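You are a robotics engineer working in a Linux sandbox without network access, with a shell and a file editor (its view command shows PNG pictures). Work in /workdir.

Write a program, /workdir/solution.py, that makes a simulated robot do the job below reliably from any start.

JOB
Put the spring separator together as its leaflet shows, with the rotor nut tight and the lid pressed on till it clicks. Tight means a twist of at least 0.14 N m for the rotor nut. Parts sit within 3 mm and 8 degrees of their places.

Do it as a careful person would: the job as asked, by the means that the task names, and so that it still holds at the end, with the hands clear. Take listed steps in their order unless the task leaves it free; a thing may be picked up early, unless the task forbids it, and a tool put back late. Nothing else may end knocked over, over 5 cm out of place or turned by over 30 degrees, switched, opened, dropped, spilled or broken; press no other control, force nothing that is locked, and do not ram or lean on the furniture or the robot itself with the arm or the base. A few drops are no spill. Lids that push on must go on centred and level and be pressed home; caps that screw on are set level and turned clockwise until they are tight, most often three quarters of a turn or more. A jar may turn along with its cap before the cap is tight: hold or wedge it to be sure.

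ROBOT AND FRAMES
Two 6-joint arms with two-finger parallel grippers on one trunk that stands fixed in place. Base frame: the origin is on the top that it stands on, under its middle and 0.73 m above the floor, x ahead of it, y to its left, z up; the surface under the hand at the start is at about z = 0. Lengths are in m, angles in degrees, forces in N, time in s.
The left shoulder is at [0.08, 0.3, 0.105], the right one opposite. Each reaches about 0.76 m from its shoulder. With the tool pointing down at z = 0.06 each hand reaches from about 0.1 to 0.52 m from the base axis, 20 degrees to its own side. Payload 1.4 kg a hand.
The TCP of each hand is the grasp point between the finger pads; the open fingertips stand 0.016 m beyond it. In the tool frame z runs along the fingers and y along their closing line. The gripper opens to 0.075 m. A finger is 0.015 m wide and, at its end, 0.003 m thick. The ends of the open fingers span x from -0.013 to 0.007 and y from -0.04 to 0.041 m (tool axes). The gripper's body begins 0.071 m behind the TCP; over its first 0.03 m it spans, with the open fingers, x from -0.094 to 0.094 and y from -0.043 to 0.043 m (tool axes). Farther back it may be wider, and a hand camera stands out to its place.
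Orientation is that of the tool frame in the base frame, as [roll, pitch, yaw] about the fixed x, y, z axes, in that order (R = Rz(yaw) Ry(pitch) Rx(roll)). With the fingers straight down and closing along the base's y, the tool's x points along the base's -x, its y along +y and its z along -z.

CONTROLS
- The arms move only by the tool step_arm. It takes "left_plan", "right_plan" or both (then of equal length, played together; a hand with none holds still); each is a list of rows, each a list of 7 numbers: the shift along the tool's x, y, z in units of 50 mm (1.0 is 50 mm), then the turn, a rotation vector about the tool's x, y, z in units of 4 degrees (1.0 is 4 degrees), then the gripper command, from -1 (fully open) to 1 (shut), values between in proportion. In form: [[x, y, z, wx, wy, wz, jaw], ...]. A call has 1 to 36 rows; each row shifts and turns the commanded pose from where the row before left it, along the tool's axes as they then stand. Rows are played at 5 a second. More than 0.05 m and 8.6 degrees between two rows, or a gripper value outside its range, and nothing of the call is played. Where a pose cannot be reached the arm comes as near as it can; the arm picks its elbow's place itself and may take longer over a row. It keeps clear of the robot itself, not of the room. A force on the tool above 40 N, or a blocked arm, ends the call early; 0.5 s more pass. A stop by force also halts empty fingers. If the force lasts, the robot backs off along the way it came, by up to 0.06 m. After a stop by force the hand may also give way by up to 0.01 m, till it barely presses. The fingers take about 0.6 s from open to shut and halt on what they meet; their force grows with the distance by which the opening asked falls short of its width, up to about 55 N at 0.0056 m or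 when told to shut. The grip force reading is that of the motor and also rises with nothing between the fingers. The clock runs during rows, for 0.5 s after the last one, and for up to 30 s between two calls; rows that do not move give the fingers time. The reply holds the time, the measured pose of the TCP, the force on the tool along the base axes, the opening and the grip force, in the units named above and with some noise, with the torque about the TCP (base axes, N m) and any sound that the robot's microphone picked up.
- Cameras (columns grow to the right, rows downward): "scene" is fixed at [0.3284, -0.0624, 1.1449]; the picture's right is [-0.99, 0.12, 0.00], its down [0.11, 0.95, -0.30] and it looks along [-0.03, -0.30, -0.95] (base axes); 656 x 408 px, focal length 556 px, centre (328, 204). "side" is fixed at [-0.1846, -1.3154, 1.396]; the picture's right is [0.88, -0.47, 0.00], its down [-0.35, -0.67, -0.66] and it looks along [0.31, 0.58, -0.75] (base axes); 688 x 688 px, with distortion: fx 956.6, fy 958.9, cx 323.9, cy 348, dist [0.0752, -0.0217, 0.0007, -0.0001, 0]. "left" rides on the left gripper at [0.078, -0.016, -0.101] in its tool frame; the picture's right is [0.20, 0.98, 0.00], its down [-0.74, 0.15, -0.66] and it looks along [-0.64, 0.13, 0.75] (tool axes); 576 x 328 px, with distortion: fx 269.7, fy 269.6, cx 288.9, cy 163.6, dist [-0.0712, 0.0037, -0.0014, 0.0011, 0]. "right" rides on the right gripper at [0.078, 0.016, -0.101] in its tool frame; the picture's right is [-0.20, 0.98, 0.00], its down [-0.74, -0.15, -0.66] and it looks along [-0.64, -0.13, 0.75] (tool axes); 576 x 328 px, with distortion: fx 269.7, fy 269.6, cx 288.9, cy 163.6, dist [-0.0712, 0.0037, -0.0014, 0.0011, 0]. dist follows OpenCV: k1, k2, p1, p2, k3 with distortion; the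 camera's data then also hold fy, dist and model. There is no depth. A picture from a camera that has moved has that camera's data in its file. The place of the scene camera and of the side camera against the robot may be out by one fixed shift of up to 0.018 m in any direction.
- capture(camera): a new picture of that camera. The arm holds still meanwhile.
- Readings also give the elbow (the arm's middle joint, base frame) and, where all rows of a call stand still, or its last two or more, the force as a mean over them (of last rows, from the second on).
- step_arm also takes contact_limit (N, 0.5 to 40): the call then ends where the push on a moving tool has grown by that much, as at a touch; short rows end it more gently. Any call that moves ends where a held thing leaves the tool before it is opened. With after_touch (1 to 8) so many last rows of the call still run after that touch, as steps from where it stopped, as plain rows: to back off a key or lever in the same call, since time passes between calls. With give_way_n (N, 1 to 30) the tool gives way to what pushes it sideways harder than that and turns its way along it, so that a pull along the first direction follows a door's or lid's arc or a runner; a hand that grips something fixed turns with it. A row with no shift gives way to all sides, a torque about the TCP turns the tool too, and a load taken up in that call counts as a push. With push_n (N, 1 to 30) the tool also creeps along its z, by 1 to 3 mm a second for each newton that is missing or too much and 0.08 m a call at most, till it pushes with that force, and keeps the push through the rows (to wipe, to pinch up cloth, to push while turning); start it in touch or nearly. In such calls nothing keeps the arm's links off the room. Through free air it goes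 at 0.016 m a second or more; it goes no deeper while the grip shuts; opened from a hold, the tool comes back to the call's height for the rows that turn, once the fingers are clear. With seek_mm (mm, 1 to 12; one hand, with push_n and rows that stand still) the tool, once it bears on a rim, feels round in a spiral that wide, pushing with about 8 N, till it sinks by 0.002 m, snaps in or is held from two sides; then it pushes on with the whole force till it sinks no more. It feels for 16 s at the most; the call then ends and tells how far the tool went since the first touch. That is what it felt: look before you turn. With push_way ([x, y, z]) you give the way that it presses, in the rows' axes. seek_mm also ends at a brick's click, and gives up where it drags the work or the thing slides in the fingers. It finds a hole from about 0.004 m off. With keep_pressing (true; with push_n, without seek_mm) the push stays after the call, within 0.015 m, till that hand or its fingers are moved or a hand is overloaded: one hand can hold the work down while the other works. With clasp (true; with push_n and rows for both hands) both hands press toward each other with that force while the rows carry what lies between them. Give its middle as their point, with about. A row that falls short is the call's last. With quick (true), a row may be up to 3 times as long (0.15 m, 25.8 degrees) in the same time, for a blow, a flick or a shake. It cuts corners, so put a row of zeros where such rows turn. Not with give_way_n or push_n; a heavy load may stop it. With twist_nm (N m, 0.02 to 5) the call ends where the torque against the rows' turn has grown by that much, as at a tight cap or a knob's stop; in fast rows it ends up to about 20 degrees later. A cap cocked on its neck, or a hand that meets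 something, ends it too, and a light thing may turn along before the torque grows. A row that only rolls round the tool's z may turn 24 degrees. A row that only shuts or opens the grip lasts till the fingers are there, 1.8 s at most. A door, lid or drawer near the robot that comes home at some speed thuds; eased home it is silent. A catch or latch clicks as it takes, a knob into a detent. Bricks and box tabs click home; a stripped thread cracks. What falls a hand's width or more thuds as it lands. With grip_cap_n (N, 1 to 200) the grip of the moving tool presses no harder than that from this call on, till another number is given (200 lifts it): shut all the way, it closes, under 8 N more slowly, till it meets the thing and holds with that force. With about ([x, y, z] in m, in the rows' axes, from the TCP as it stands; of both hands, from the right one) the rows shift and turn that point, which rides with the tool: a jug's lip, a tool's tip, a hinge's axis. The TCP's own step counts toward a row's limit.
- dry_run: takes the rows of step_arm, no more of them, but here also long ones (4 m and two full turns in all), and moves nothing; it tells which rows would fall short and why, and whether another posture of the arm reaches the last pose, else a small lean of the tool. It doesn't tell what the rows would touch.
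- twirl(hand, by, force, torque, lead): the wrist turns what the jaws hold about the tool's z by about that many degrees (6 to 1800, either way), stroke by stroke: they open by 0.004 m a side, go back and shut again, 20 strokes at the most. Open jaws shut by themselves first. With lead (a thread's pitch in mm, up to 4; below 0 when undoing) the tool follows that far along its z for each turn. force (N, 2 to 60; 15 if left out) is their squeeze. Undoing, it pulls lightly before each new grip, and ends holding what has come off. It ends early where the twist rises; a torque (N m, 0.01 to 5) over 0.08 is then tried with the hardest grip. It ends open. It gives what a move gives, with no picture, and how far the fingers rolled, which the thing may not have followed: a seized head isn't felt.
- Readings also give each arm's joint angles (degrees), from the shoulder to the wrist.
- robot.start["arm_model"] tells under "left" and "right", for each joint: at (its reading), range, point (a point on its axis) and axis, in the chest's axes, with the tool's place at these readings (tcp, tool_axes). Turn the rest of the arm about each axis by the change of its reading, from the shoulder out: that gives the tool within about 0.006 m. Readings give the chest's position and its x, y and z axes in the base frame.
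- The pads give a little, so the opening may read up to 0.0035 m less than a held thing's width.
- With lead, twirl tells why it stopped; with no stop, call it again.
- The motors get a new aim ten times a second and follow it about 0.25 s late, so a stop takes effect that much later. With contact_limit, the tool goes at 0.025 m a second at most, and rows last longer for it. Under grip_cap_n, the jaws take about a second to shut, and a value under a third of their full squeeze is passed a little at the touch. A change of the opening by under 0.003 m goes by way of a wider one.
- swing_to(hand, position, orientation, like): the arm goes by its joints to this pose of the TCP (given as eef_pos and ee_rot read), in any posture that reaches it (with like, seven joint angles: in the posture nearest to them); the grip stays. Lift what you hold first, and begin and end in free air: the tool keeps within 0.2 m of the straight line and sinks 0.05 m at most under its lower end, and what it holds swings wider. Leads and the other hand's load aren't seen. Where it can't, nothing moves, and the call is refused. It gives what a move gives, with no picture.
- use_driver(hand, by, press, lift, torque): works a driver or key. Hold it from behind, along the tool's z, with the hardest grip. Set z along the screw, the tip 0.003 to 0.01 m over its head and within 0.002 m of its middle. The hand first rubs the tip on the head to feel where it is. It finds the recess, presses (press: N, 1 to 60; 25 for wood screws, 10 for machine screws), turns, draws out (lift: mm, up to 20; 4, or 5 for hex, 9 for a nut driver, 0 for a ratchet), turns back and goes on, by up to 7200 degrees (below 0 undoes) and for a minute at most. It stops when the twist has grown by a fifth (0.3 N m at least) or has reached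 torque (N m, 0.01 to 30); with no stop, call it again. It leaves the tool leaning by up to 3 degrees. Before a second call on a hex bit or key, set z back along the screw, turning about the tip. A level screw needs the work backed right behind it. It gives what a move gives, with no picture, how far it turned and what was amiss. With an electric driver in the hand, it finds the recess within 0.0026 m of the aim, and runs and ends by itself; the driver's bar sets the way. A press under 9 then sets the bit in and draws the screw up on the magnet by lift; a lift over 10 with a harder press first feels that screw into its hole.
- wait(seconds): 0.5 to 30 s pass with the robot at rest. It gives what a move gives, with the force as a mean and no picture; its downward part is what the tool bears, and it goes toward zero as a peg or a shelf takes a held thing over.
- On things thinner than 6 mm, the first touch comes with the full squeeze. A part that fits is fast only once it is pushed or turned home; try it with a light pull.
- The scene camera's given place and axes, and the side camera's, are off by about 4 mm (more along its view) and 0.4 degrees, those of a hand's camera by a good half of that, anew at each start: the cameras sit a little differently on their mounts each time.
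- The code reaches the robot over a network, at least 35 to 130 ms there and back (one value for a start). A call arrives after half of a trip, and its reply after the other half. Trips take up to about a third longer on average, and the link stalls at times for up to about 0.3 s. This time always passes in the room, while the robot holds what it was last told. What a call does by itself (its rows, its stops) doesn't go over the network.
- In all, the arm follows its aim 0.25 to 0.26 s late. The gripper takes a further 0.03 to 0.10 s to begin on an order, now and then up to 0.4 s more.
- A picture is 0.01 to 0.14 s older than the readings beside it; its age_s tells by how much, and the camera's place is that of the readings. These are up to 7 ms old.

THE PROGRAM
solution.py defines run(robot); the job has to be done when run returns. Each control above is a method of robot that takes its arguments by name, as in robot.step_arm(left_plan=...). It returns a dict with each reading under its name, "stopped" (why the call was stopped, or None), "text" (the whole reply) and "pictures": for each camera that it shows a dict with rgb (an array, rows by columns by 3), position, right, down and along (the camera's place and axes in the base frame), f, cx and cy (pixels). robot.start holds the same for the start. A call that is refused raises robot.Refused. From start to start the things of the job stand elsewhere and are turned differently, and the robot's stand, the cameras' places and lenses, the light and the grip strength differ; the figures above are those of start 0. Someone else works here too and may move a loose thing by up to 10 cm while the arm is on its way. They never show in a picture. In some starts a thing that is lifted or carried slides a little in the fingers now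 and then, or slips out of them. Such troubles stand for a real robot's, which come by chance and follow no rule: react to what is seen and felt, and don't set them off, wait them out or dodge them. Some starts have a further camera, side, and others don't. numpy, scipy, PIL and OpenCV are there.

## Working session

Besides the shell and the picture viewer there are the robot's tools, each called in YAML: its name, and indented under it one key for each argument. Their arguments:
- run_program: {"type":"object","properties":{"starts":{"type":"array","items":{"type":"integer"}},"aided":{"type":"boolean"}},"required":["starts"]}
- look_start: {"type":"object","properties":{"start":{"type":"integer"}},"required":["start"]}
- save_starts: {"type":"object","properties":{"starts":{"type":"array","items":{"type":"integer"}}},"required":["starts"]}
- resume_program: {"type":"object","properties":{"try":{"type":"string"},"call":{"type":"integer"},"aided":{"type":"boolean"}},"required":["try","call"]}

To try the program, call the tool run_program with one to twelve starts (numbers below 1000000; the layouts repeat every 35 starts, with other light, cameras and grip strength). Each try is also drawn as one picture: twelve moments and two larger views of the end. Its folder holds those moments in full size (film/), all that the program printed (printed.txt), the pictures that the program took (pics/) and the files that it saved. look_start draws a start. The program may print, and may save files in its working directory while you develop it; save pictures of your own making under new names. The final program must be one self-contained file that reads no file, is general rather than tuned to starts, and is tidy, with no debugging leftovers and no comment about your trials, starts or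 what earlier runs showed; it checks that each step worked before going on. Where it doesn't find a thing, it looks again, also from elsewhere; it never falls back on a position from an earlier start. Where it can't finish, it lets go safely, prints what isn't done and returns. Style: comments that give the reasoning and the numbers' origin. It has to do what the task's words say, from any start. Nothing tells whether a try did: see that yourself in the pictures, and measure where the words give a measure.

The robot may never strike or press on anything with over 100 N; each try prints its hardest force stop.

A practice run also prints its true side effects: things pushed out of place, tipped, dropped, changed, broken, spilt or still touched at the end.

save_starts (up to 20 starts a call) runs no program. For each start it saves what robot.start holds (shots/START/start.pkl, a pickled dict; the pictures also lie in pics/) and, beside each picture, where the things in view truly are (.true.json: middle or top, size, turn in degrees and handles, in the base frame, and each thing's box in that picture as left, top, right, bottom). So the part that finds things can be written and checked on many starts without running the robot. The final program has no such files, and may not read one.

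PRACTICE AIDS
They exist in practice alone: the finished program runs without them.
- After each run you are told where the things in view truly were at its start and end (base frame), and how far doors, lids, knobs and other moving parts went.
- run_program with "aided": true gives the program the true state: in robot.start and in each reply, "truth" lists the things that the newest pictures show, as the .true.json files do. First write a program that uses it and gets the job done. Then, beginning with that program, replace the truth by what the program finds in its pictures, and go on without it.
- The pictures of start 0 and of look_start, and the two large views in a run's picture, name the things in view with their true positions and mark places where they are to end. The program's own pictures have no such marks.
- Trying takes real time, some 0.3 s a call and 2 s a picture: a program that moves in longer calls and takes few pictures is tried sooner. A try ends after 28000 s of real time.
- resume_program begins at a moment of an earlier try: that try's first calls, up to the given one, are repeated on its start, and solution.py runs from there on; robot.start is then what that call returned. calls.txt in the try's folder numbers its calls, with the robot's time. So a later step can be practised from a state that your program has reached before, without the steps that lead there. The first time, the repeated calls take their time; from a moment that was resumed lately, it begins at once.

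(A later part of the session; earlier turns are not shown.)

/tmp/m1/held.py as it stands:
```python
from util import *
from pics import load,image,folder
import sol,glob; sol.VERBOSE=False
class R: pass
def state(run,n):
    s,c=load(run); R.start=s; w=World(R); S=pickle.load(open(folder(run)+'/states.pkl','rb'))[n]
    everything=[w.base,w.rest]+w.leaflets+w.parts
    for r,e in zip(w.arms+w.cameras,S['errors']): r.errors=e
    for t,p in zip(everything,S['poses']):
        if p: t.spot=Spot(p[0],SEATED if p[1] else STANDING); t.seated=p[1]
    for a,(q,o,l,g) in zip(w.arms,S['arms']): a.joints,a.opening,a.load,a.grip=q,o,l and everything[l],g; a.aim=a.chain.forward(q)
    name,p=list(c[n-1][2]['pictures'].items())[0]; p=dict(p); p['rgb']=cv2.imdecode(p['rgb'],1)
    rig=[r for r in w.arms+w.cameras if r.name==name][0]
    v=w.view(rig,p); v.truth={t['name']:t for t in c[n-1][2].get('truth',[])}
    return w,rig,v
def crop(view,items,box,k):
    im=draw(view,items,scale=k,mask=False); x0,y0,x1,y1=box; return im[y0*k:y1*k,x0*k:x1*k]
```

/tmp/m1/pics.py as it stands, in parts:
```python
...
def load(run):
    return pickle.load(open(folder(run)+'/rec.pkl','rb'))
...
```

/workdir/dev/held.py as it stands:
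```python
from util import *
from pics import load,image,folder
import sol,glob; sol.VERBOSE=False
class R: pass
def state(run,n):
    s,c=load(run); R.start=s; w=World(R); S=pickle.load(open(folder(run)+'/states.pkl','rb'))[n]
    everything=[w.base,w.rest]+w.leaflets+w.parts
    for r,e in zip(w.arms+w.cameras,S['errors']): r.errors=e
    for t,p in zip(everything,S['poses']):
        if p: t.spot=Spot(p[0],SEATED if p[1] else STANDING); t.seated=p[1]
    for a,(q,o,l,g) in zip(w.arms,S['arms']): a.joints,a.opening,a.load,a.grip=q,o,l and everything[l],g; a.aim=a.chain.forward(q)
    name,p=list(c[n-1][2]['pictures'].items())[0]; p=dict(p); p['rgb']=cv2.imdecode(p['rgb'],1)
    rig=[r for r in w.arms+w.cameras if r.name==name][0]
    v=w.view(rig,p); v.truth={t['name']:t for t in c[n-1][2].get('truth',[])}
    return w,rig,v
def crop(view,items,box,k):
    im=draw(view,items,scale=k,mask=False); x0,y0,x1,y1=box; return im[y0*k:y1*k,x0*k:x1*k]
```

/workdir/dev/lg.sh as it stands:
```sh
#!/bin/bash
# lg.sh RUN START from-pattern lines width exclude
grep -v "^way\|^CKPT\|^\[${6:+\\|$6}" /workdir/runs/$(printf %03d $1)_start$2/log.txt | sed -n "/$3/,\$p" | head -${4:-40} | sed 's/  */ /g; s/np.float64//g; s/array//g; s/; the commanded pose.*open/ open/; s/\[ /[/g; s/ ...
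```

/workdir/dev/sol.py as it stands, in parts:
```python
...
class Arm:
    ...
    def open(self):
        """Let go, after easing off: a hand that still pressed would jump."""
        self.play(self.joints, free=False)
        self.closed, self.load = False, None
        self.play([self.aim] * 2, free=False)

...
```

```bash
cd /workdir && sed -n 1,260p src/p8_work.py
```

```text
# ---------------------------------------------------------------- the work

# After a miss, the aim moves by these mm along the tool's x and y; x first, which the camera judges worse.
RETRIES = 1.2 * np.array([(0, 0, 0), (1, 0, 0), (-1, 0, 0), (0, 1, 0), (0, -1, 0)])
TIGHT = 0.32  # N m as read: the job's 0.14, the wrist's own friction (up to 0.12), and some to spare
STEPS, PATIENCE = 90, 16  # the job takes about 20 steps; after so many steps or setbacks it is given up


class Insertion:
    """Small moves of a held part at its seat. Heights are those of its foot over the seat."""

    def __init__(self, world, arm, turned):
        self.world, self.arm, self.part, self.turned = world, arm, arm.load, turned
        self.aside = np.zeros(3)

    @property
    def seat(self):
        return shift(self.aside) @ self.part.place @ self.turned

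    @property
    def offset(self):
        """How the part lies to its seat: x, y, its height, and its turns."""
        return twist_of(inverse(self.seat) @ self.arm.pose @ self.arm.grip)

    @property
    def height(self):
        return self.offset[2]

    def joints(self, height, offsets=np.zeros(6)):
        arm = self.arm
        return arm.joints_for(arm.eased(self.seat @ shift(height * Z) @ motion(offsets) @ inverse(arm.grip)))

    def note(self, what):
        arm = self.arm
        log('   ' + what, self.offset, 'F', arm.force, 'M', arm.torque, 'lag', arm.joints - arm.aim, 'open %.1f' % arm.opening)

    def look(self):
        view = self.world.look(self.arm)
        self.world.follow_load(view)
        return view

    def hover(self, height):
        """Go to this height; gives how far to the side the part then is."""
        self.arm.play(self.arm.joint_line(self.arm.aim, self.joints(height), 6))
        self.note('hover %.1f' % height)
        return length(self.offset[:2])

    def centre(self, entry, retry):
        """Bring the part onto its mark, just over an entry. The joints stick and slip, so it takes a few goes."""
        self.aside = self.arm.pose[:3, :3] @ retry * [1, 1, 0]
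        self.hover(entry + 7)
        self.look()
        for height in (3.5, 2, 1.5, 1.5, 1.5, 1.5):
            if self.hover(entry + height) < 0.5 and height < 3:
                return

    def rub(self, height, radius, rows=36):
        """Readings that spiral out to this radius and back. A rim that is twisted meanwhile slips more easily."""
        t = np.linspace(0, 1, rows + 1)[1:]
        swell, phase = radius * np.minimum(1.2 * t, 6 - 6 * t), 2 * np.pi * rows / 9 * t
        path = self.joints(height, np.c_[swell * np.cos(phase), swell * np.sin(phase), np.zeros((rows, 3)),
                                         self.part.twist * np.sin(phase / 2)])
        return path[(self.arm.chain.margin(path) > 0) | (t == 1)]

    def press(self, force):
        """Push straight down with about this force."""
        self.arm.play([self.joints(self.height) + self.arm.springs(-force * Z)] * 2, free=False)
        self.note('press %.1f' % force)

    def enter(self, entry):
        """Get the part past an entry. A command 4 mm too deep presses with 2.5 N."""
        for retry in RETRIES:
            self.centre(entry, retry)
            for rubbing in (False, True):
                if rubbing:
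                    self.arm.play(self.rub(self.height - 2, 2), free=False)
                self.arm.play([self.joints(entry - 4.5)] * 2, free=False)
                self.note('rubbed' if rubbing else 'down')
                if self.height < entry - 2.5:
                    return
        raise Setback('the %s does not go in' % self.part.name)

    def bed(self):
        """Take the part down to its seat, and rub it where it sticks."""
        self.arm.play(self.arm.joint_line(self.arm.aim, self.joints(-1.5), 3), free=False)
        for force in (2.5, 4, 7):
            self.press(force)
            if self.height < 2:
                return
            self.arm.play(self.rub(self.height - force, force / 2, 18), free=False)
        raise Setback('the %s sticks on its way in' % self.part.name)

    def slot(self, entry):
        """Lower the gate into the chute.

        Under 1 N on the overhanging chute tips the loose drum, and the arm can't feel that little. So
        the blade goes down by short steps, and the camera tells whether the chute went down with it.
        """
        drum = self.part.carrier
        for retry in RETRIES:
            self.centre(entry, retry)
            level, seat = drum.pose, self.seat
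            for depth in (1, 2.5, 4, 5.5):
                self.arm.play(self.rub(entry - depth, 1.5, 18) if depth < 2 else self.joints(entry - depth))
                seen = self.look().fits[drum]
                self.note('slot %.1f' % depth); log('   drum', twist_of(inverse(level) @ drum.pose))
                if not seen or angle_between(level[:3, 2], drum.pose[:3, 2]) > 2.5:
                    break
                if self.height < entry - 3.5:
                    # It drops the rest when let go; a slanted blade would jam if pushed any deeper.
                    for height in (entry - 8, 5, 2) if self.turned[2, 2] > 0.995 else (entry - 5.5,):
                        self.hover(height)
                    return
            self.arm.line(seat @ shift((entry + 7) * Z) @ inverse(self.arm.grip))
            self.world.search_seat(self.world.view(self.arm), drum)
            if not drum.in_place:
                break
        raise Setback('the gate does not go in')

    def stroke(self, first, last):
        """Turn the nut clockwise between these angles, under a light push; tells whether it came tight.

        On a tight nut the pads slip at about 0.5 N m, and soon roll off it. The robot's own stop on twist
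        can't tell that from the joints' friction, so the twist is read after every short turn.
        """
        arm, yaw, step = self.arm, first, 24
        while yaw - step >= last:
            yaw -= step
            self.turned = turn(Z, yaw)
            path = self.joints(self.height, np.outer([2, 1, 0], np.eye(6)[5] * step / 3))
            arm.play(path + arm.springs(-2.5 * Z), free=False)
            self.note('twist %.0f' % yaw)
            if arm.torque[2] > TIGHT and step < 24:
                return True
            step = 3 if arm.torque[2] > 0.19 else 24  # a rise is tested by slow turns
        return False

    def click(self):
        """Press the lid ever harder until it clicks, at 11 to 14 N; tells whether it did."""
        for force in (5, 9, 12, 15, 18, 22, 27):
            self.press(force)
            if 'snap' in self.arm.heard or 'click' in self.arm.heard:
                return True
        return False


class Fitter:
    def __init__(self, robot):
        self.world = World(robot)
        self.planner = Planner(self.world)
        self.calibrated = set()

    # ------------------------------------------------------------ looking

    def travel(self, arm, joints):
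        if not arm.play(self.planner.way(arm, joints)):
            arm.barred.append(joints)
            raise Setback('the %s arm was stopped on its way' % arm.name)

    def park(self, arm):
        if np.abs(arm.joints - arm.home).max() > 5:
            self.travel(arm, arm.home)

    def choose_homes(self):
        """Each arm waits swung outward, as far as the wall lets it."""
        for arm in self.world.arms:
            outward = np.sign(arm.foot[1]) * arm.chain.signs[0]
            homes = np.array([[70 * outward, *UPRIGHT, 0], [35 * outward, *UPRIGHT, 0], [0, *DRAWN_IN, 0]])
            arm.home = homes[self.planner.clearance(arm, homes).argmax()]

    def take_stock(self):
        world = self.world
        for camera in world.cameras:
            world.look(camera, world.robot.start['pictures'][camera.name], search=True)
        for arm in world.arms:
            arm.play(arm.joint_line(arm.aim, arm.aim - [0, 20, 0, 0, 0, 0]))  # up, from whatever it starts beside

    def inspect(self, arm, point, distances=(220, 260), apart=0):
        """Look at a point from a near posture with a free view, `apart` degrees from the present one if it can be."""
        self.park(self.world.other(arm))
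        postures = self.planner.vantages(arm, point, distances)
        if not len(postures):
            raise Setback('the %s hand gets no view of %s' % (arm.name, point.round()))
        far = np.abs(postures - arm.joints).max(1)
        costs = far + 500 * (far < apart) + 8 * np.maximum(12 - self.planner.sight(arm, postures, point), 0)
        self.travel(arm, postures[costs.argmin()])
        return self.world.look(arm, search=True)

    def examine(self, arm, part):
        """Get the arm's own camera to see a part, from up to three sides; else it isn't where it was thought to be."""
        for apart in (0, 40, 60):
            self.inspect(arm, part.middle, apart=apart)
            if not part.spot or arm in part.spot.seen_by:
                return
        part.lost(part.pose)

    def overlook(self, swing=None):
        """Look from above, with the arms at home or the main one drawn in and swung elsewhere."""
        world = self.world
        self.park(world.other(world.main))
        self.park(world.main) if swing is None else self.travel(world.main, np.r_[swing, DRAWN_IN, 0])
        for camera in world.cameras:
            world.look(camera, search=True)

    def find(self, thing):
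        """Look for a thing from above, with the arm aside one way and another; then at its seat; then all over."""
        world = self.world
        for swing in (None, 0, 50):
            self.overlook(swing)
            if not thing.spot and not swing and thing in world.parts and thing.carrier.seated and thing.let_downs:
                if world.search_seat(self.inspect(world.main, apply(thing.place, thing.shape.middle[None])[0]), thing):
                    thing.seated = thing is world.nut or thing.in_place and not thing.slack
            if thing.spot:
                return
        points = [np.array([x, y, 20.0]) for x in (200, 380) for y in range(-550, 200, 150)]
        for point in thing.let_downs[-1:] + points:
            arm = min(world.arms, key=lambda arm: length(arm.foot - point))
            self.park(world.other(arm))
            if len(self.planner.vantages(arm, point * [1, 1, 0], (280, 340))):
                self.inspect(arm, point * [1, 1, 0], (280, 340))
            if thing.spot:
                return
        raise Setback('the %s is nowhere to be seen' % thing.name)

    def calibrate(self, arm, thing):
        """Look at a thing from postures that differ as much as they can: this shows the arm's errors."""
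        self.park(self.world.other(arm))
        postures = self.planner.vantages(arm, thing.middle, (210, 250), 35)
        if len(postures):
            chosen = [np.abs(postures - arm.joints).max(1).argmin()]
            for _ in range(6):
                chosen.append(length((postures[:, None] - postures[chosen]) * [1, 1, 1, 1, 1, 0.5]).min(1).argmax())
            for joints in sorted(postures[chosen], key=lambda joints: joints[5]):
                self.travel(arm, joints)
                self.world.look(arm)
        self.calibrated.add(arm)

    def verify(self, part, view=None):
        """Make sure that a part lies in its seat; where it doesn't, it has to be fitted again."""
        world = self.world
        if view and view.fits.get(part) and part.in_place:
            return
        # One view says little about depth, so a doubt is settled by more.
        middle = apply(part.place, part.shape.middle[None])[0]
        for apart in (30, 40, 60):
            view = self.inspect(world.main, middle, apart=apart)
            seen = view.fits.get(part) or world.search_seat(view, part)
            log('verify', part.name, bool(seen), twist_of(inverse(part.place) @ part.pose))
            if seen and part.in_place:
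                return
        # A nut that is still on its stud is never pulled at, only screwed on further.
        part.slack, part.seated = part in (world.nut, world.lid), part is world.nut
        if not seen:
            part.lost(part.place)
        raise Setback('the %s is not in its seat' % part.name)

    # ------------------------------------------------------------ handling

    def grasp(self, arm, part, hold):
        def tool():
```

```bash
cd /workdir && sed -n 261,480p src/p8_work.py; cat src/p9_debug.py
```

```text
            return part.pose @ hold.turned @ hold.grasp.pose

        self.park(self.world.other(arm))
        planned, arm.gap = tool(), hold.gap
        self.travel(arm, arm.joints_for(arm.drawn_back(planned)))
        # A last look: the part or a neighbour may have been moved meanwhile.
        seen = self.world.look(arm, search=True).fits.get(part)
        if not part.spot or length((tool() - planned)[:3, 3]) > 6:
            raise Setback('the %s is not where it was' % part.name)
        if not seen and not part.spot.doubted:
            part.spot.doubted = True
            part.spot.seen_by.discard(arm)
            raise Setback('the %s wants a second look' % part.name)
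        if self.planner.clearance(arm, arm.joints_for(tool())[None], self.planner.scene(gone=[part]), hold.gap)[0] < 1:
            raise Setback('something is in the way of the hand')
        arm.settle(tool() @ shift(-14 * Z), 2)
        arm.settle(tool(), 1.2)
        off = twist_of(inverse(arm.pose) @ tool())
        if length(off[:3]) > 3.5:
            arm.barred.append(arm.joints_for(tool()))
            arm.draw_back()
            raise Setback('the hand does not get to the ' + part.name)
        arm.shut()
        log('shut', off, arm.opening, twist_of(inverse(arm.pose) @ tool()))
        if abs(arm.opening - hold.grasp.width + 1.5) > 4:  # the pads give by up to 3.5 mm
            arm.open()
            arm.draw_back()
            part.spot.seen_by.discard(arm)
            raise Setback('the fingers missed the ' + part.name)
        # The pads centre the part and square it up; along them it stays where it was.
        arm.take(part, motion(off * [1, 0, 1, 0, 1, 0]) @ inverse(hold.grasp.pose))
        part.spot = None

    def lift(self, arm):
        for rider in self.world.parts:
            if rider.carrier is arm.load and rider.seated:
                rider.lost(rider.pose)
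        arm.line(arm.eased(shift(RISE * Z) @ arm.told))
        self.world.follow_load(self.world.look(arm))

    def holding(self, arm, stop=None):
        """The cost of bringing the load, as it is held, to a stop or its seat; and the hold for that."""
        grasp = Grasp(inverse(arm.grip), arm.opening, 0)
        return Station(self.planner, arm, arm.load, self.planner.scene(), stop, [grasp]).carry()

    def bring(self, arm, stop=None):
        """Carry the load to just over a stop or its seat; gives the turn of it that suits the arm best there."""
        for _ in range(3):
            hold = self.holding(arm, stop)[1]
            if not hold:
                break
            arm.gap = hold.gap
            over = shift(arm.load.over * Z) @ arm.load.place if stop is None else shift(RISE * Z) @ stop
            self.travel(arm, arm.joints_for(arm.eased(over @ hold.turned @ hold.grasp.pose)))
            self.world.follow_load(self.world.look(arm))
            slid = twist_of(arm.grip @ hold.grasp.pose)
            if length(slid[:3]) < 3 and length(slid[3:]) < 4:
                return hold.turned
        raise Setback('the %s cannot be put there as it is held' % arm.load.name)

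    def release(self, arm, spot):
        part = arm.load
        arm.open()
        part.spot = spot
        arm.draw_back()
        return self.world.look(arm)

    def put_down(self, arm, place):
        place = place @ self.bring(arm, place)
        arm.settle(shift(5 * Z) @ place @ inverse(arm.grip), 2)
        arm.line(shift(-7 * Z) @ arm.told, free=False)
        self.release(arm, Spot(place, STANDING * [0.07, 0.07, 1, 1, 1, 0.05]))

    def set_aside(self, arm):
        """Put the load down wherever it can be as it is held; if need be, from a little way up."""
        for drop in (0, 4, 8, 25):
            places = [shift(drop * Z) @ place for place in self.planner.free_places(arm.load)]
            cost, place = min(((self.holding(arm, place)[0], place) for place in places),
                              key=lambda pair: pair[0], default=(np.inf, None))
            if cost < np.inf:
                return self.put_down(arm, place)
        raise Setback('there is no place to put the %s down' % arm.load.name)

    # ------------------------------------------------------------ fitting

    def insert(self, arm):
        part, world = arm.load, self.world
        job = Insertion(world, arm, self.bring(arm))
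        # The nut goes on near the start of a stroke, leaving room for its twist.
        yaws = self.planner.strokes(arm, part, 6, inverse(arm.grip))[3:] if part is world.nut else ()
        if len(yaws):
            job.turned = turn(Z, yaws[0])
        try:
            job.hover(part.over)
            for entry in part.entries:
                (job.slot if part is world.gate else job.enter)(entry)
            if not part.slack and part is not world.gate:
                job.bed()
        except Setback:
            if arm.load:
                job.hover(part.over)
            raise
        if len(yaws):  # the first stroke starts the thread while the nut is still held level
            job.stroke(yaws[0], yaws[-1])
        if part is world.lid:
            if not job.click():
                job.hover(part.over)
                raise Setback('the lid does not click')
            part.slack = False
        log('seated', part.name, job.offset)
        part.seated = True
        view = self.release(arm, Spot(part.place @ shift(np.clip(job.height, 0, 7) * part.slack * Z), SEATED))
        log('released', part.name, twist_of(inverse(job.seat) @ part.pose))
        self.verify(part, view)

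    def tighten(self, arm, nut):
        """Screw the nut down, stroke by stroke. The thread takes about five turns."""
        # One height serves all strokes, as the pads are longer than the nut's travel.
        grasps = [grasp for grasp in nut.grasps if grasp.cost == 0 and grasp.pose[2, 2] < -0.85]
        runs = [self.planner.strokes(arm, nut, 2, grasp.pose) for grasp in grasps]
        grasp, yaws = max(zip(grasps, runs), key=lambda pair: len(pair[1]) + 50 * -pair[0].pose[2, 2])
        if len(yaws) < 5:
            raise Setback('the arm cannot turn the nut')
        log('tighten', yaws[0], yaws[-1], grasp.pose[2, 2])
        tools = nut.place @ shift(2 * Z) @ turn(Z, yaws) @ grasp.pose
        self.park(self.world.other(arm))
        arm.gap = NUT_GAP
        self.travel(arm, arm.joints_for(arm.drawn_back(tools[0])))
        for _ in range(3600 // (yaws[0] - yaws[-1])):
            arm.settle(tools[0], 1.5)
            arm.shut()
            if abs(arm.opening - grasp.width + 1.5) > 4:
                arm.open()
                break
            arm.take(nut, inverse(grasp.pose))
            nut.slack = not Insertion(self.world, arm, turn(Z, yaws[0])).stroke(yaws[0], yaws[-1])
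            arm.open()
            if not nut.slack:
                break
            arm.play(arm.joints_for(tools[length((tools - arm.pose)[:, :3, 0]).argmin()::-1]))
        arm.draw_back()
        nut.spot = Spot(nut.place, SEATED * [1, 1, 3, 1, 1, 1])
        view = self.world.look(arm)
        log('tightened', twist_of(inverse(nut.place) @ nut.pose))
        self.verify(nut, view)
        if nut.slack:
            raise Setback('the nut does not come tight')

    def advance(self):
        """Take the next step that is wanting; tells whether there was one."""
        world = self.world
        for arm in world.arms:
            if arm.load:
                self.set_aside(arm)
        if not world.base.spot:
            self.find(world.base)
        if world.main not in self.calibrated:
            self.choose_homes()
            if len(world.things) < 11:
                self.overlook()
            self.calibrate(world.main, world.base)
        for part in world.parts:
            if part.seated and not part.in_place and part not in (world.rotor, world.nut):
                self.verify(part)
        part = next((part for part in world.parts if part.slack or not part.seated), None)
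        if not part:
            view = self.inspect(world.main, world.drum.middle)  # a last look at all that shows from outside
            for part in (world.cup, world.drum, world.gate, world.lid, world.hopper):
                self.verify(part, view)
            return False
        if not part.spot:
            self.find(part)
        elif part.seated:
            self.tighten(world.main, part)
        else:
            arm, part, hold, stop = self.planner.next_move(part)
            log('ERRAND', arm.name, part.name, 'seat' if stop is None else stop[:3, 3], 'w', hold.grasp.width, 'gap', hold.gap, 'down %.2f' % -(part.pose @ hold.turned @ hold.grasp.pose)[2, 2], 't', arm.reply['t'])
            if arm not in self.calibrated:
                self.calibrate(arm, part)
            elif arm not in part.spot.seen_by:
                self.examine(arm, part)
            else:
                self.grasp(arm, part, hold)
                self.lift(arm)
                self.insert(arm) if stop is None else self.put_down(arm, stop)
                arm.barred.clear()
        return True

    def leave(self):
        """Put down what is still held, take the hands away, and tell what isn't done."""
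        world = self.world
        for arm in 2 * sorted(world.arms, key=lambda arm: not arm.load):  # one may be in the other's way at first
            arm.barred.clear()
            try:
                if arm.load:
                    self.set_aside(arm)
                self.park(arm)
            except (Setback, world.robot.Refused) as setback:
                print('Setback:', setback)
        wanting = [part.name for part in world.parts if part.slack or not part.seated]
        print('Not fitted: ' + ', '.join(wanting) if wanting else 'The separator is put together.')


def main(robot, fitter=None):
    if not fitter:
        fitter = Fitter(robot)
        fitter.take_stock()
    setbacks = 0
    for _ in range(STEPS):
        checkpoint(fitter)
        try:
            if setbacks == PATIENCE or not fitter.advance():
                break
        except (Setback, robot.Refused) as setback:
            log('SETBACK', setback)
            print('Setback:', setback)
            setbacks += 1
    fitter.leave()

# DEBUG
import pickle, time, traceback, sys, types, io
np.set_printoptions(linewidth=200, suppress=True, precision=2)
VERBOSE = True
RESUME = None
LOG = []
def log(*a):
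    if VERBOSE: LOG.append(' '.join(map(str, a)))
    if VERBOSE == 2: print(LOG[-1])

def extra(r):
    return {k: v for k, v in r.items() if k not in ('t', 'stopped', 'text', 'pictures', 'truth', 'taken') and not k.startswith('chest') and not any(k.startswith(s + t) for s in ('left', 'right') for t in ('_', ' joints'))} or ''

def truth(r, *names):
    return [(t['name'][-5:], np.round(1000 * np.array(t['centre'])), t['yaw'], t['tilt']) for t in r.get('truth', []) if t['name'] in names]

class Recorder:
    def __init__(s, robot):
        s.robot, s.start, s.Refused, s.calls = robot, robot.start, robot.Refused, []
    def __getattr__(s, name):
        if name.startswith('__'): raise AttributeError(name)
        def call(**k):
            try:
                r = getattr(s.robot, name)(**k)
            except s.Refused as e:
                s.calls.append((name, k, str(e))); raise
            c = dict(r); c['pictures'] = {n: {**p, 'rgb': cv2.imencode('.png', p['rgb'])[1]} for n, p in r.get('pictures', {}).items()}
            s.calls.append((name, k, c))
            if name == 'capture': log('[%d]' % len(s.calls))
            return r
        return call
    def save(s):
        with open('log.txt', 'w') as f: f.write('\n'.join(LOG) + '\n')
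        with open('rec.pkl', 'wb') as f: pickle.dump((dict(s.start), s.calls), f)
        with open('states.pkl', 'wb') as f: pickle.dump(STATES, f)
        with open('ckpt.pkl', 'wb') as f: pickle.dump(CKPT, f)

STATES, CKPT = {}, {}
_view = World.view
def _spy(w, rig, picture=None):
    v = _view(w, rig, picture)
    if hasattr(w.robot, 'calls'):
        everything = [w.base, w.rest] + w.leaflets + w.parts
        STATES[len(w.robot.calls)] = dict(errors=[r.errors.copy() for r in w.arms + w.cameras], poses=[t.spot and (t.pose.copy(), t.seated) for t in everything],
            arms=[(a.joints, a.opening, a.load and everything.index(a.load), a.grip) for a in w.arms])
    return v
World.view = _spy

def _shared(w):
    out = {'robot': w.robot}
    for i, t in enumerate([w.base, w.rest] + w.leaflets + w.parts):
        out['shape%d' % i] = t.shape
        if t in w.parts: out['grasps%d' % i] = t.grasps
    return out

def checkpoint(fitter):
    w = fitter.world
    if not hasattr(w.robot, 'calls'): return
    ids = {id(v): k for k, v in _shared(w).items()}
    class P(pickle.Pickler):
        def persistent_id(s, o):
            if isinstance(o, type) and globals().get(o.__name__) is o and o.__module__ == Fitter.__module__: return 'class:' + o.__name__
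            return ids.get(id(o))
    replies = [a.reply for a in w.arms]
    for a in w.arms: a.reply = {k: v for k, v in a.reply.items() if k != 'pictures'}
    f = io.BytesIO()
    try: P(f).dump(fitter)
    except Exception as e: log('ckpt failed', e)
    CKPT[len(w.robot.calls)] = f.getvalue(); log('CKPT', len(w.robot.calls))

def restore(folder, n, robot):
    start = pickle.load(open(folder + '/rec.pkl', 'rb'))[0]
    w = World(types.SimpleNamespace(start=start)); w.robot = robot; shared = _shared(w)
    class U(pickle.Unpickler):
        def persistent_load(s, k): return globals()[k[6:]] if k.startswith('class:') else shared[k]
    return U(io.BytesIO(pickle.load(open(folder + '/ckpt.pkl', 'rb'))[n])).load(), start

def run(robot):
    robot = Recorder(robot); t0 = time.time(), time.process_time()
    try:
        fitter = None
        if RESUME:
            fitter, robot.start = restore(*RESUME, robot)
            robot.calls = [('skip', {}, '')] * RESUME[1]
        main(robot, fitter)
    except Exception:
        log(traceback.format_exc()); print(traceback.format_exc()[-600:])
    print('calls', len(robot.calls), 'real %.0f cpu %.0f' % (time.time() - t0[0], time.process_time() - t0[1]))
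    robot.save()
```

```bash
cd /workdir && dev/lg.sh 24 42 "ERRAND right drum" 150 190 "twist\|load\|look" | head -120; cat dev/ov.py
```

```text
ERRAND right drum seat w 24 gap 40 down 0.87 t 379.4
search right hopper [] None
shut [-0.44 0.16 -0.13 0.13 0.27 -0.01] 23.400000000000002 [0.98 1.01 -0.37 -0.23 0.35 0.26]
 hover 54.0 [-0.81 -1.16 54.08 -0.15 0.25 -0.12] F [0.3 0. -1.7] M [-0.01 0.04 0.02] lag [-0.02 -0.02 0.01 0.09 -0.06 0.04] open 23.4
 hover 15.0 [0.3 0.94 14.53 -0.13 0.05 -0.14] F [0.9 -0.2 0.2] M [-0.01 0.05 0.03] lag [-0. 0.11 -0.1 0.05 0. 0.04] open 23.4
 track gate rest share 0.19 merit 0.10 chi 0.7
 hover 11.5 [-0.63 -0.07 9.94 -0.31 0.15 -0.13] F [3.5 -0.8 -1.1] M [0.01 0.04 0.03] lag [0.02 0.1 -0.02 0.05 -0.01 0.07] open 23.4
 hover 10.0 [0.04 0.2 9.78 0.12 -0.07 0.29] F [1.3 -0.5 0.3] M [-0.06 -0.01 -0.01] lag [0.01 -0.04 0.07 -0.11 -0. -0.09] open 23.4
 down [-0.05 0.41 4.73 0.29 0.03 0.3] F [1.5 -0.6 -0.2] M [-0.02 0.07 0.02] lag [-0.04 -0.26 0.04 -0.23 -0.16 -0.37] open 23.4
 press 2.5 [-0.54 0.5 4.48 0.2 0.13 0.26] F [-1.5 -0.2 1.] M [0.11 -0.05 -0.01] lag [0. -0.65 -0.34 -0.3 -0.15 -0.28] open 23.4
 press 4.0 [-0.99 1.45 4.17 0.48 0.17 -0.08] F [2.6 0.1 2.9] M [0.27 0.02 -0.03] lag [0.04 -1.02 -0.41 -0.51 -0.18 0.19] open 23.4
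 press 7.0 [0.15 0.63 4.18 0.48 0.06 -0.09] F [3. -0.2 5.7] M [0.35 0.03 -0.08] lag [-0.12 -1.81 -0.82 -0.62 0. -0.02] open 23.4
 hover 54.0 [-0.9 0.04 54.75 0.38 0.05 0.26] F [-3.2 0.7 -3.2] M [-0.06 -0.04 0.01] lag [0.02 -0.13 0.11 -0.11 -0.06 -0.06] open 23.4
SETBACK the drum sticks on its way in
 track base share 0.34 merit 0.27 chi 26.7
 track gate rest share 0.57 merit 0.27 chi 12.7
 track rotor nut share 0.63 merit 0.28 chi 2.3
 track rotor nut share 0.82 merit 0.25 chi 0.4
 track drum share 0.79 merit 0.30 chi 7.3
 track lid share 0.72 merit 0.15 chi 4.5
search scene drum [] None
search scene lid [0.62] [365. -608. -0.]
search scene hopper [0.22 0.14] [187. -600. 0.]
search side drum [0.5] [189. -601. 0.]
search side hopper [] None
ERRAND right drum seat w 24 gap 40 down 0.87 t 440.3
search right hopper [] None
ERRAND right drum seat w 24 gap 40 down 0.87 t 445.6
 track rotor nut share 0.63 merit 0.28 chi 4.9
search right hopper [] None
shut [0.37 0.77 0.17 -0.19 0.46 0.05] 23.400000000000002 [-0.02 -0.53 -0.44 0.07 0.18 -0.06]
 track base share 0.33 merit 0.23 chi 3.0
 track gate rest share 0.71 merit 0.33 chi 1.9
 track rotor nut share 0.50 merit 0.27 chi 0.5
 hover 54.0 [0.09 0.63 52.95 -0.16 0. 0.01] F [-0.8 0.9 -1.9] M [-0.06 0.05 -0.01] lag [0.01 0.08 -0.03 -0.01 0.01 0.01] open 23.4
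 hover 15.0 [0.09 -0.31 13.29 -0.33 -0.02 0.11] F [2.9 0.8 -0.7] M [-0.04 0.03 0.02] lag [0.01 0.08 0.02 -0.02 0.03 -0.03] open 23.4
 track gate rest share 0.18 merit 0.11 chi 1.1
 hover 11.5 [0.85 0.48 13.44 0.3 -0.39 -0.31] F [-3.2 1. -3.7] M [-0.1 0.02 -0.03] lag [0.02 -0.08 -0.04 0.04 0.1 0.11] open 23.4
 hover 10.0 [0.79 -0.08 10.6 0.2 -0.33 0.15] F [4.1 -0.8 0.8] M [-0.06 0.07 0.01] lag [0.01 -0.09 0.06 -0.08 0.07 -0.05] open 23.4
 hover 9.5 [0.63 -0.1 10.08 0.19 -0.25 0.26] F [0.6 0. -0.7] M [-0.05 0.07 -0.02] lag [0. -0.08 0.05 -0.09 0.04 -0.09] open 23.4
 hover 9.5 [-0.63 0.33 9.27 0.2 -0.11 -0.03] F [0.4 -0.3 0.7] M [-0.04 0.1 0.04] lag [0.04 -0.06 0.09 -0.07 0.02 0.05] open 23.4
 hover 9.5 [0.16 -0.02 8.11 -0.55 0.27 -0.13] F [5.5 -0.4 0.4] M [-0.07 0.08 -0.02] lag [-0.02 0.2 -0.14 0.13 -0.02 0.02] open 23.4
 down [-0.59 -0.12 2.93 -0.46 0.37 -0.08] F [1. 0. -0.7] M [-0.05 0.06 0.02] lag [-0.04 0.54 -0.5 0.55 -0.18 0.08] open 23.4
 press 2.5 [-0.45 0.15 -0.34 -0.18 0.27 -0.06] F [0. 0.1 2.5] M [0.04 -0.06 -0.03] lag [-0.04 -0.25 -0.75 0.32 -0.33 0.01] open 23.4
seated drum [-0.45 0.15 -0.34 -0.18 0.27 -0.06]
 track gate rest share 0.30 merit 0.35 chi 0.4
released drum [-0.19 -0.07 0.03 0.01 -0.31 -0.27]
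errand chute gate 34
ERRAND right chute gate seat w 21.6 gap 37.6 down 0.87 t 476.5
search right hopper [] None
shut [0.57 -0.3 -0.04 0.09 0.01 -0.14] 20.9 [0.16 -0.6 0.05 0.01 -0.1 0.27]
 hover 30.0 [0.35 -0.76 28.82 -0.54 -0.22 0.16] F [4.5 1.7 1.3] M [-0.07 0.04 -0.02] lag [0.01 0.05 0.05 -0.01 0.07 -0.08] open 20.9
 hover 25.5 [0.09 1.08 27.49 0.1 -0.18 -0.11] F [-1.1 -0.4 1.2] M [-0.01 0.02 -0.04] lag [0.03 0.08 -0.2 0.19 0.06 0.12] open 20.9
 hover 22.0 [-0.16 0.5 19.41 -0.15 0.21 0.01] F [-1.4 1.9 -1.6] M [-0.14 -0.06 0.] lag [-0.02 0.07 0.06 -0.12 -0.06 -0.04] open 20.9
 hover 20.5 [-0.26 0.33 19.91 -0.1 0.22 -0.01] F [1.4 0.8 0.2] M [-0.08 0.02 -0.02] lag [-0.02 0.04 -0.05 0.02 -0.06 -0.02] open 20.9
 slot 1.0 [1.77 0.3 17.23 0.17 -0.01 -0.17] F [1.6 1.4 0.1] M [0. -0.01 0.01] lag [-0.22 -0. -0.11 -0.12 0.06 -0.28] open 20.9
 drum [0.04 -0.04 0.05 0. -0. -0.]
 slot 2.5 [1.27 -0.74 16.61 -0.22 -0.05 -0.25] F [-2.9 -1.1 -1.1] M [0.02 -0.02 0.01] lag [-0.23 0.05 -0.21 0.07 0.06 -0.26] open 20.9
 drum [-0.01 -0. 0.08 0. 0.01 -0.]
 slot 4.0 [0.98 0.17 16.29 -0.27 -0.07 0.3] F [-1.2 -1.2 -0.2] M [-0.06 -0.01 0.02] lag [-0.11 -0.12 -0.06 -0.22 0.09 -0.56] open 20.9
 drum [-0.08 0.02 0.09 0.01 0.02 -0.]
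 slot 5.5 [1.66 0.09 15.03 -0.16 -0.09 0.21] F [1.3 0.1 0.2] M [0.04 -0.01 -0.01] lag [-0.25 -0.08 -0.19 -0.1 0.06 -0.57] open 20.9
 drum [-0.06 -0. 0.09 0.01 0.02 -0.01]
search seat drum merit 0.39 share 0.76
 hover 25.5 [-0.2 -1.12 23.58 -0.19 -0.03 -0.21] F [-0.7 -0.7 -0.5] M [-0.02 -0.01 -0.01] lag [0.01 0.05 0.07 0.07 0.02 0.16] open 20.9
 hover 22.0 [-0.16 1.09 24.05 0.37 0.17 0.04] F [-4.4 -2.1 -2.3] M [0.13 0. 0.02] lag [-0.01 -0.05 -0.11 0.01 -0.06 -0.05] open 20.9
 hover 20.5 [0.13 -0.16 21.14 0.17 0.15 -0.11] F [0.1 0.6 0.4] M [0.04 0. 0.02] lag [-0.03 -0.04 -0.03 0.02 -0.05 0.01] open 20.9
 slot 1.0 [1.28 0.07 18.54 -0.48 -0.39 0.13] F [2.7 0.4 1.7] M [0.05 0.06 0.03] lag [-0.15 0.03 -0.13 0.05 0.21 -0.29] open 20.9
 drum [0.06 -0.09 -0.07 0.01 0.01 -0.]
 slot 2.5 [1.68 -0.27 17.69 -0.15 -0.31 0.09] F [1.6 0.7 1.2] M [0. 0.05 -0.01] lag [-0.2 -0.1 -0.06 -0.14 0.16 -0.47] open 20.9
 drum [0.26 -0.16 -0.08 0.02 0. 0.]
 slot 4.0 [1.92 -0.91 15.45 -0.16 -0.37 0.13] F [1.8 0.7 1.1] M [-0.01 0.01 -0.02] lag [-0.22 -0.15 0.01 -0.26 0.14 -0.61] open 20.9
 drum [0.44 -0.22 -0.1 0.02 0. 0.]
 slot 5.5 [1.54 -1.35 14.54 0.03 0.04 -0.21] F [-1.2 -0.5 -1.2] M [-0.04 0.01 0.] lag [-0.25 -0.16 -0.02 -0.11 0.05 -0.41] open 20.9
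 drum [0.55 -0.26 -0.14 0.03 0.01 0.01]
 hover 10.5 [-0.34 0.78 11.26 -0.01 0.09 0.12] F [5.3 2.3 2.8] M [0.05 0.02 0.] lag [0.01 0.01 -0.08 0.02 -0.03 -0.06] open 20.9
 hover 5.0 [0.22 0.44 5.13 0.13 0.11 0.08] F [1.3 1.7 1.1] M [-0.01 0.02 0.] lag [-0.03 -0.04 0.02 -0.11 -0.04 -0.1] open 20.9
 hover 2.0 [0.4 0.39 2.86 0.23 0.12 0.05] F [1.7 0.2 2.] M [-0.01 0.01 -0.04] lag [-0.04 -0.08 0.01 -0.1 -0.04 -0.11] open 20.9
seated chute gate [0.4 0.39 2.86 0.23 0.12 0.05]
released chute gate [0.59 0.01 0. 0.01 -0. 0.]
search right hopper [0.17] [165. -522. -0.]
verify chute gate True [0.07 -0.34 0.24 -0.27 2.64 -1.07]
ERRAND right lid seat w 32 gap 48 down 0.92 t 532.7
search right hopper [] None
shut [-0.81 -0.68 -0.39 -0.13 -0.17 -0.15] 31.0 [-2.83 -1.35 1.34 0.05 -0.75 -0.26]
 track rotor share 0.15 merit 0.28 chi 6.5
 hover 22.0 [-0.91 -0.02 22.12 0.06 0.04 0.1] F [-4.5 2.1 -3.] M [0.04 -0.05 -0.07] lag [-0.02 -0.05 0.03 0.02 -0.03 -0.04] open 31.0
 hover 14.2 [0.22 0.05 14.42 0.07 0.04 0.] F [0.5 -0.5 1.6] M [0.04 0.09 0.] lag [-0.01 0.03 -0.05 0.03 -0.02 -0.] open 31.0
 hover 10.7 [1.29 0.38 10.43 -0.06 -0.1 0.03] F [4.5 -2.1 2.8] M [0.08 0.06 0.06] lag [0.03 0.05 -0.02 -0.06 0.03 0.02] open 31.0
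 hover 9.2 [-0.4 -0.95 8.25 0.02 -0.01 -0.14] F [4.1 -1. 2.5] M [0.04 0.04 -0.05] lag [-0.06 -0.03 0.1 -0.07 -0.01 -0.01] open 31.0
 hover 8.7 [-0.06 0.28 8.17 0.02 -0.01 0.06] F [-0.4 -0.2 -0.2] M [-0.01 -0.01 0.03] lag [0.01 -0.01 0.05 -0.04 -0.01 -0.01] open 31.0
 down [-0.14 0.44 2.21 0.03 0.09 -0.03] F [-1.5 -0.3 -2.1] M [0.03 0. 0.02] lag [0.07 0.05 0.04 -0. 0.01 0.11] open 31.0
 press 5.0 [0.36 0.65 1.41 0.12 0.29 0.01] F [-0.3 -0.7 4.2] M [-0.05 -0.19 0.01] lag [0.04 -0.69 -1.31 -0.19 0.31 -0.05] open 31.0
 press 9.0 [0.38 1.01 1.21 0.23 0.29 -0.06] F [0.6 0.8 10.] M [-0.08 -0.22 0.01] lag [0.05 -1.52 -2.31 -0.32 0.55 -0.04] open 31.0
 press 12.0 [0.49 1.17 0.86 0.32 0.19 -0.02] F [0.1 0. 13.6] M [-0.07 -0.2 0.03] lag [0.01 -2.24 -2.81 -0.68 0.66 -0.14] open 31.0
REPLY None {'heard': 'snap'} open 31.0
 press 15.0 [-0.06 1.25 -0.05 0.41 -0.01 -0.08] F [-0.6 -1.1 14.9] M [0.03 -0.25 -0.01] lag [-0.03 -3.21 -2.96 -1.26 0.79 -0.16] open 31.0
seated lid [-0.06 1.25 -0.05 0.41 -0.01 -0.08]
released lid [0.41 -0.11 0.32 0.04 0.03 -75.]
search scene hopper [0.13] [297. 21. -0.]
search side hopper [0.08] [135. -559. 0.]
 track base share 0.41 merit 0.44 chi 231.1
search right hopper [] None
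search seat hopper merit 0.04 share 1.00
 track chute gate share 0.26 None
search scene hopper [0.12] [296. 21. -0.]
search side hopper [0.11] [135. -561. 0.]
search right hopper [] None
search seat hopper merit 0.06 share 0.95
 track gate rest share 1.00 merit 0.31 chi 0.2
 track catch cup share 0.50 merit 0.36 chi 2.0
search scene hopper [0.17 0.12] [138. -527. -0.]
search side hopper [0.13] [128. -563. -0.]
search right hopper [] None
search right hopper [0.13] [130. -537. -0.]
search right hopper [] None
search right hopper [] None
search left hopper [] None
search right hopper [] None
search right hopper [] None
# ov.py RUN n [n...]: overlay of the models as they were before the look
from held import *
ims=[]
for n in map(int,sys.argv[2:]):
    w,rig,v=state(sys.argv[1],n)
    items=[(t.shape,v.from_base@t.pose) for t in w.things if t not in w.leaflets]+[(a.load.shape,v.from_base@a.pose@a.grip) for a in w.arms if a.load]
    ims.append(draw(v,items,scale=2 if len(sys.argv)<5 else 1,mask=False))
    print(n,[(k[-5:],(1000*np.array(t['centre'])).round().tolist(),t['yaw'],t['tilt']) for k,t in v.truth.items() if k.split()[-1] in('cup','rotor','drum','gate','lid','hopper') or k=='rotor nut'])
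H=max(i.shape[0] for i in ims);W=max(i.shape[1] for i in ims); ims=[cv2.copyMakeBorder(i,0,H-i.shape[0],0,W-i.shape[1],0) for i in ims]
if len(ims)>2:
    ims+=[0*ims[0]]*(len(ims)%2); ims=[np.hstack(ims[i:i+2]) for i in range(0,len(ims),2)]
cv2.imwrite('/tmp/a.png',np.vstack(ims))
```

View /workdir/runs/024_start42/film.png

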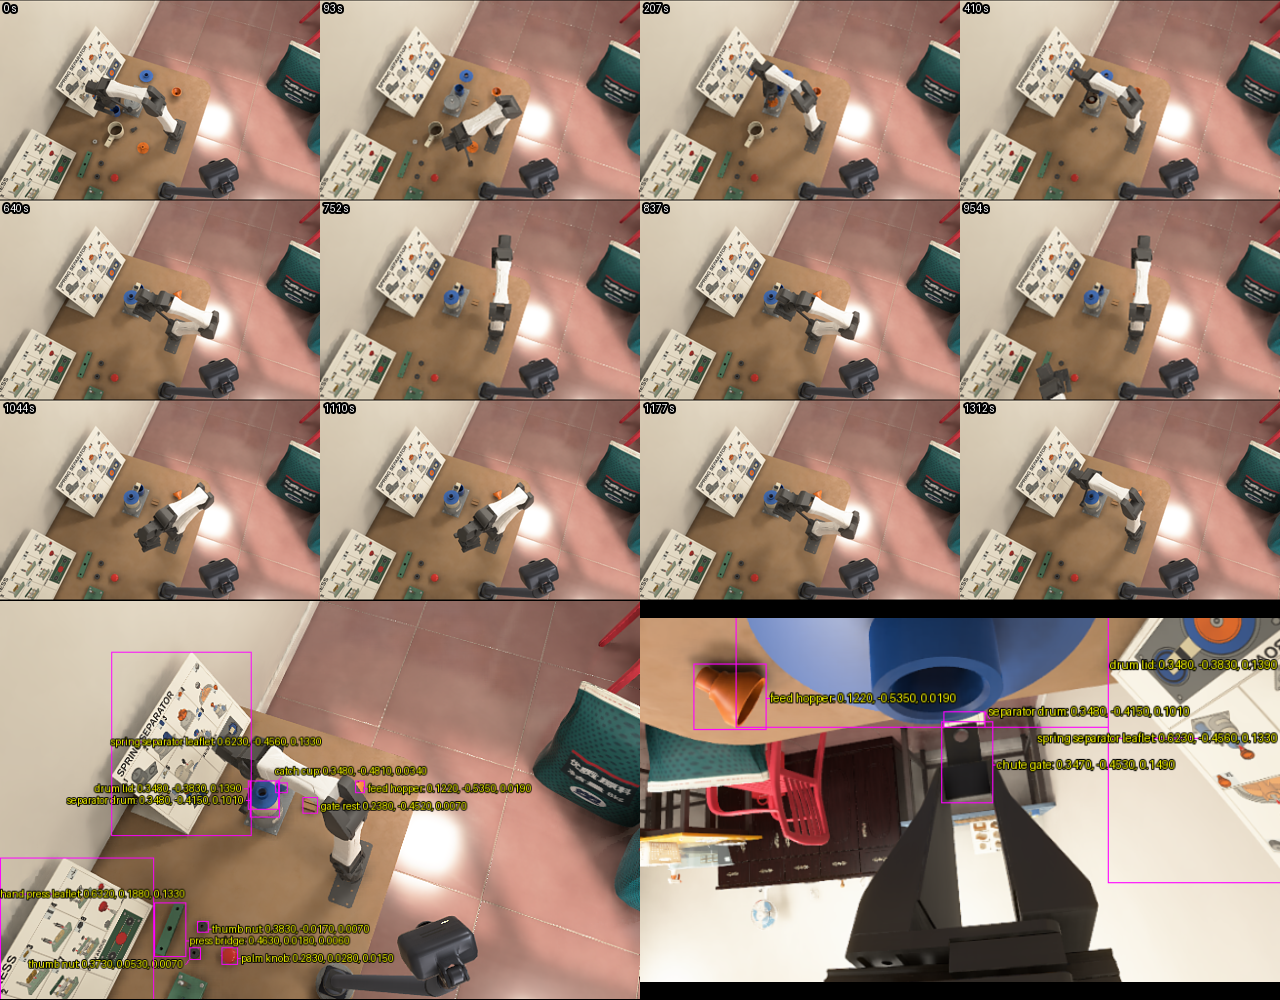

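```bash
cd /workdir && cat > dev/tl.py <<'E'
# tl.py FOLDER name : timeline of true changes of a thing
import pickle,sys,numpy as np
r,s=sys.argv[1].split('s'); start,calls=pickle.load(open('/workdir/runs/%03d_start%s/rec.pkl'%(int(r),s),'rb'))
for key in sys.argv[2:]:
  last=None; t=0
  for i,(n,k,c) in enumerate([('start',{},start)]+calls):
    if not isinstance(c,dict): continue
    t=c.get('t',t)
    for th in c.get('truth',[]):
        if th['name'].endswith(key):
            p=np.round(1000*np.array(th['centre']))
            if last is None or np.abs(p-last[0]).max()>3 or abs(th['tilt']-last[1])>3:
                print(key,i,n,t,p,th['yaw'],th['tilt'],'R',c.get('right_eef_pos'),c.get('right_opening'))
                last=p,th['tilt']
E
python3 dev/tl.py 24s42 hopper; dev/lg.sh 24 42 "search" 60 170 "twist\|load\|look\|hover\|press\|track"
```

```text
hopper 0 start 0.0 [ 138. -543.   23.] -27.0 0 R [0.3996, -0.297, 0.1277] 0.0749
hopper 272 step_arm 428.5 [ 132. -552.   19.] 9.0 64 R [0.2441, -0.5703, 0.0733] 0.0234
hopper 274 step_arm 431.2 [ 131. -544.   25.] 23.0 84 R [0.2458, -0.572, 0.0478] 0.0234
hopper 275 step_arm 432.0 [ 132. -545.   26.] 37.0 88 R [0.2454, -0.5719, 0.0472] 0.0234
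hopper 290 step_arm 453.3 [ 123. -536.   19.] -14.0 64 R [0.2455, -0.5743, 0.0421] 0.0234
search scene leaflet [0.45 0.36 0.36 0.35 0.19 0.16] [541. -453. 0.]
search scene leaflet [0.36 0.36 0.19 0.16] [535. 191. -0.]
search scene base [0.21 0.17] [346. -377. 0.]
search scene drum [0.55 0.13] [382. -206. 0.]
search scene lid [0.72 0.23] [356. -592. 0.]
search scene catch cup [0.43] [434. -309. 0.]
search scene rotor [0.5 0.25] [210. -170. 0.]
search scene hopper [0.47 0.15] [148. -542. 0.]
search scene gate rest [] None
search scene chute gate [0.48 0.28 0.26 0.2 0.18] [287. -268. 6.]
search scene rotor nut [0.77 0.31 0.28 0.24 0.23] [472. -112. 0.]
search side base [0.55 0.14 0.13 0.11] [354. -380. -0.]
search side gate rest [0.51] [246. -451. 0.]
ERRAND right catch cup seat w 55 gap 71 down 0.99 t 39.5
search right chute gate [0.22] [376. -334. 6.]
SETBACK the catch cup is not where it was
ERRAND right catch cup seat w 55 gap 71 down 0.99 t 45.6
search right chute gate [0.18] [374. -341. 6.]
shut [0.72 0.26 1.26 0.04 -0.08 0.] 52.900000000000006 [0.88 0.58 1.82 0.03 0.12 0.]
 down [0.42 0.15 4.62 -0.03 -0.01 -0.02] F [0.1 -0.5 1.2] M [0.07 0.04 0.03] lag [0.04 -0.02 -0.58 0.58 0.04 0.06] open 52.9
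 rubbed [-0.35 -0.69 2.43 -0.06 0.19 0.18] F [0.3 0.4 0.1] M [0.01 0.05 -0.01] lag [-0.06 0.12 -0.27 0.33 0.03 -0.25] open 52.9
seated catch cup [-0.4 -0.5 0.82 0.05 0.19 0.1]
released catch cup [0.31 -1.28 0.41 0.1 0.37 -60.02]
ERRAND right rotor seat w 20 gap 36 down 0.97 t 87.4
search right rotor [0.63] [169. -207. 0.]
search right chute gate [0.5 0.24 0.23 0.21] [293. -282. 6.]
SETBACK the rotor is not where it was
ERRAND right rotor seat w 20 gap 36 down 0.97 t 92.7
shut [-1.03 0.37 0.32 0.31 0.07 0.24] 18.700000000000003 [-0.95 0.64 -0.18 -0.07 -0.01 0.35]
 down [-0.34 0.22 34.42 -0.17 0.04 0.01] F [0. -0.8 1.1] M [0.02 0.05 0.04] lag [0.08 0.24 -0.94 0.89 0.02 0.07] open 18.7
 rubbed [1.08 -0.44 31.96 -0.29 -0.5 -0.23] F [6.3 -0.1 2.3] M [-0.02 0.09 -0.13] lag [0.14 0.15 -0.28 0.33 0.62 0.25] open 18.7
 down [-0.3 0.01 18.15 0.14 0.05 0.09] F [0.9 -0.9 1.4] M [-0.01 0.01 0.01] lag [0. -0.15 0.03 -0.01 -0.1 -0.07] open 18.7
seated rotor [-0.69 -0.28 -0.23 0.21 0.12 0.01]
released rotor [-0.58 -0.52 -0.09 0.25 -0.07 -0.05]
ERRAND right rotor nut seat w 24.2 gap 40.2 down 0.97 t 131.2
search right hopper [] None
shut [0.18 -0.14 -0.38 0.03 0.17 0.35] 23.8 [-0.72 -0.53 -1.06 0.03 -0.01 -0.25]
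 down [0.47 -0.83 5.45 -0.22 -0.15 -0.03] F [1.3 -0.4 0.2] M [-0.06 0.13 0.03] lag [-0.01 -0.05 0.08 -0.28 -0.1 0.03] open 23.4
seated rotor nut [-0.62 0.03 4.85 0.08 0.27 0.21]
released rotor nut [0.28 -0.05 5.19 -0.31 -0.4 16.01]
tighten 192 -40 -1.0
tightened [0.29 -0.57 0.62 -0.57 -0.68 0.04]
ERRAND right drum seat w 24 gap 40 down 0.87 t 379.4
search right hopper [] None
shut [-0.44 0.16 -0.13 0.13 0.27 -0.01] 23.400000000000002 [0.98 1.01 -0.37 -0.23 0.35 0.26]
 down [-0.05 0.41 4.73 0.29 0.03 0.3] F [1.5 -0.6 -0.2] M [-0.02 0.07 0.02] lag [-0.04 -0.26 0.04 -0.23 -0.16 -0.37] open 23.4
SETBACK the drum sticks on its way in
search scene drum [] None
search scene lid [0.62] [365. -608. -0.]
search scene hopper [0.22 0.14] [187. -600. 0.]
search side drum [0.5] [189. -601. 0.]
search side hopper [] None
ERRAND right drum seat w 24 gap 40 down 0.87 t 440.3
search right hopper [] None
ERRAND right drum seat w 24 gap 40 down 0.87 t 445.6
search right hopper [] None
shut [0.37 0.77 0.17 -0.19 0.46 0.05] 23.400000000000002 [-0.02 -0.53 -0.44 0.07 0.18 -0.06]
 down [-0.59 -0.12 2.93 -0.46 0.37 -0.08] F [1. 0. -0.7] M [-0.05 0.06 0.02] lag [-0.04 0.54 -0.5 0.55 -0.18 0.08] open 23.4
seated drum [-0.45 0.15 -0.34 -0.18 0.27 -0.06]
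released drum [-0.19 -0.07 0.03 0.01 -0.31 -0.27]
```

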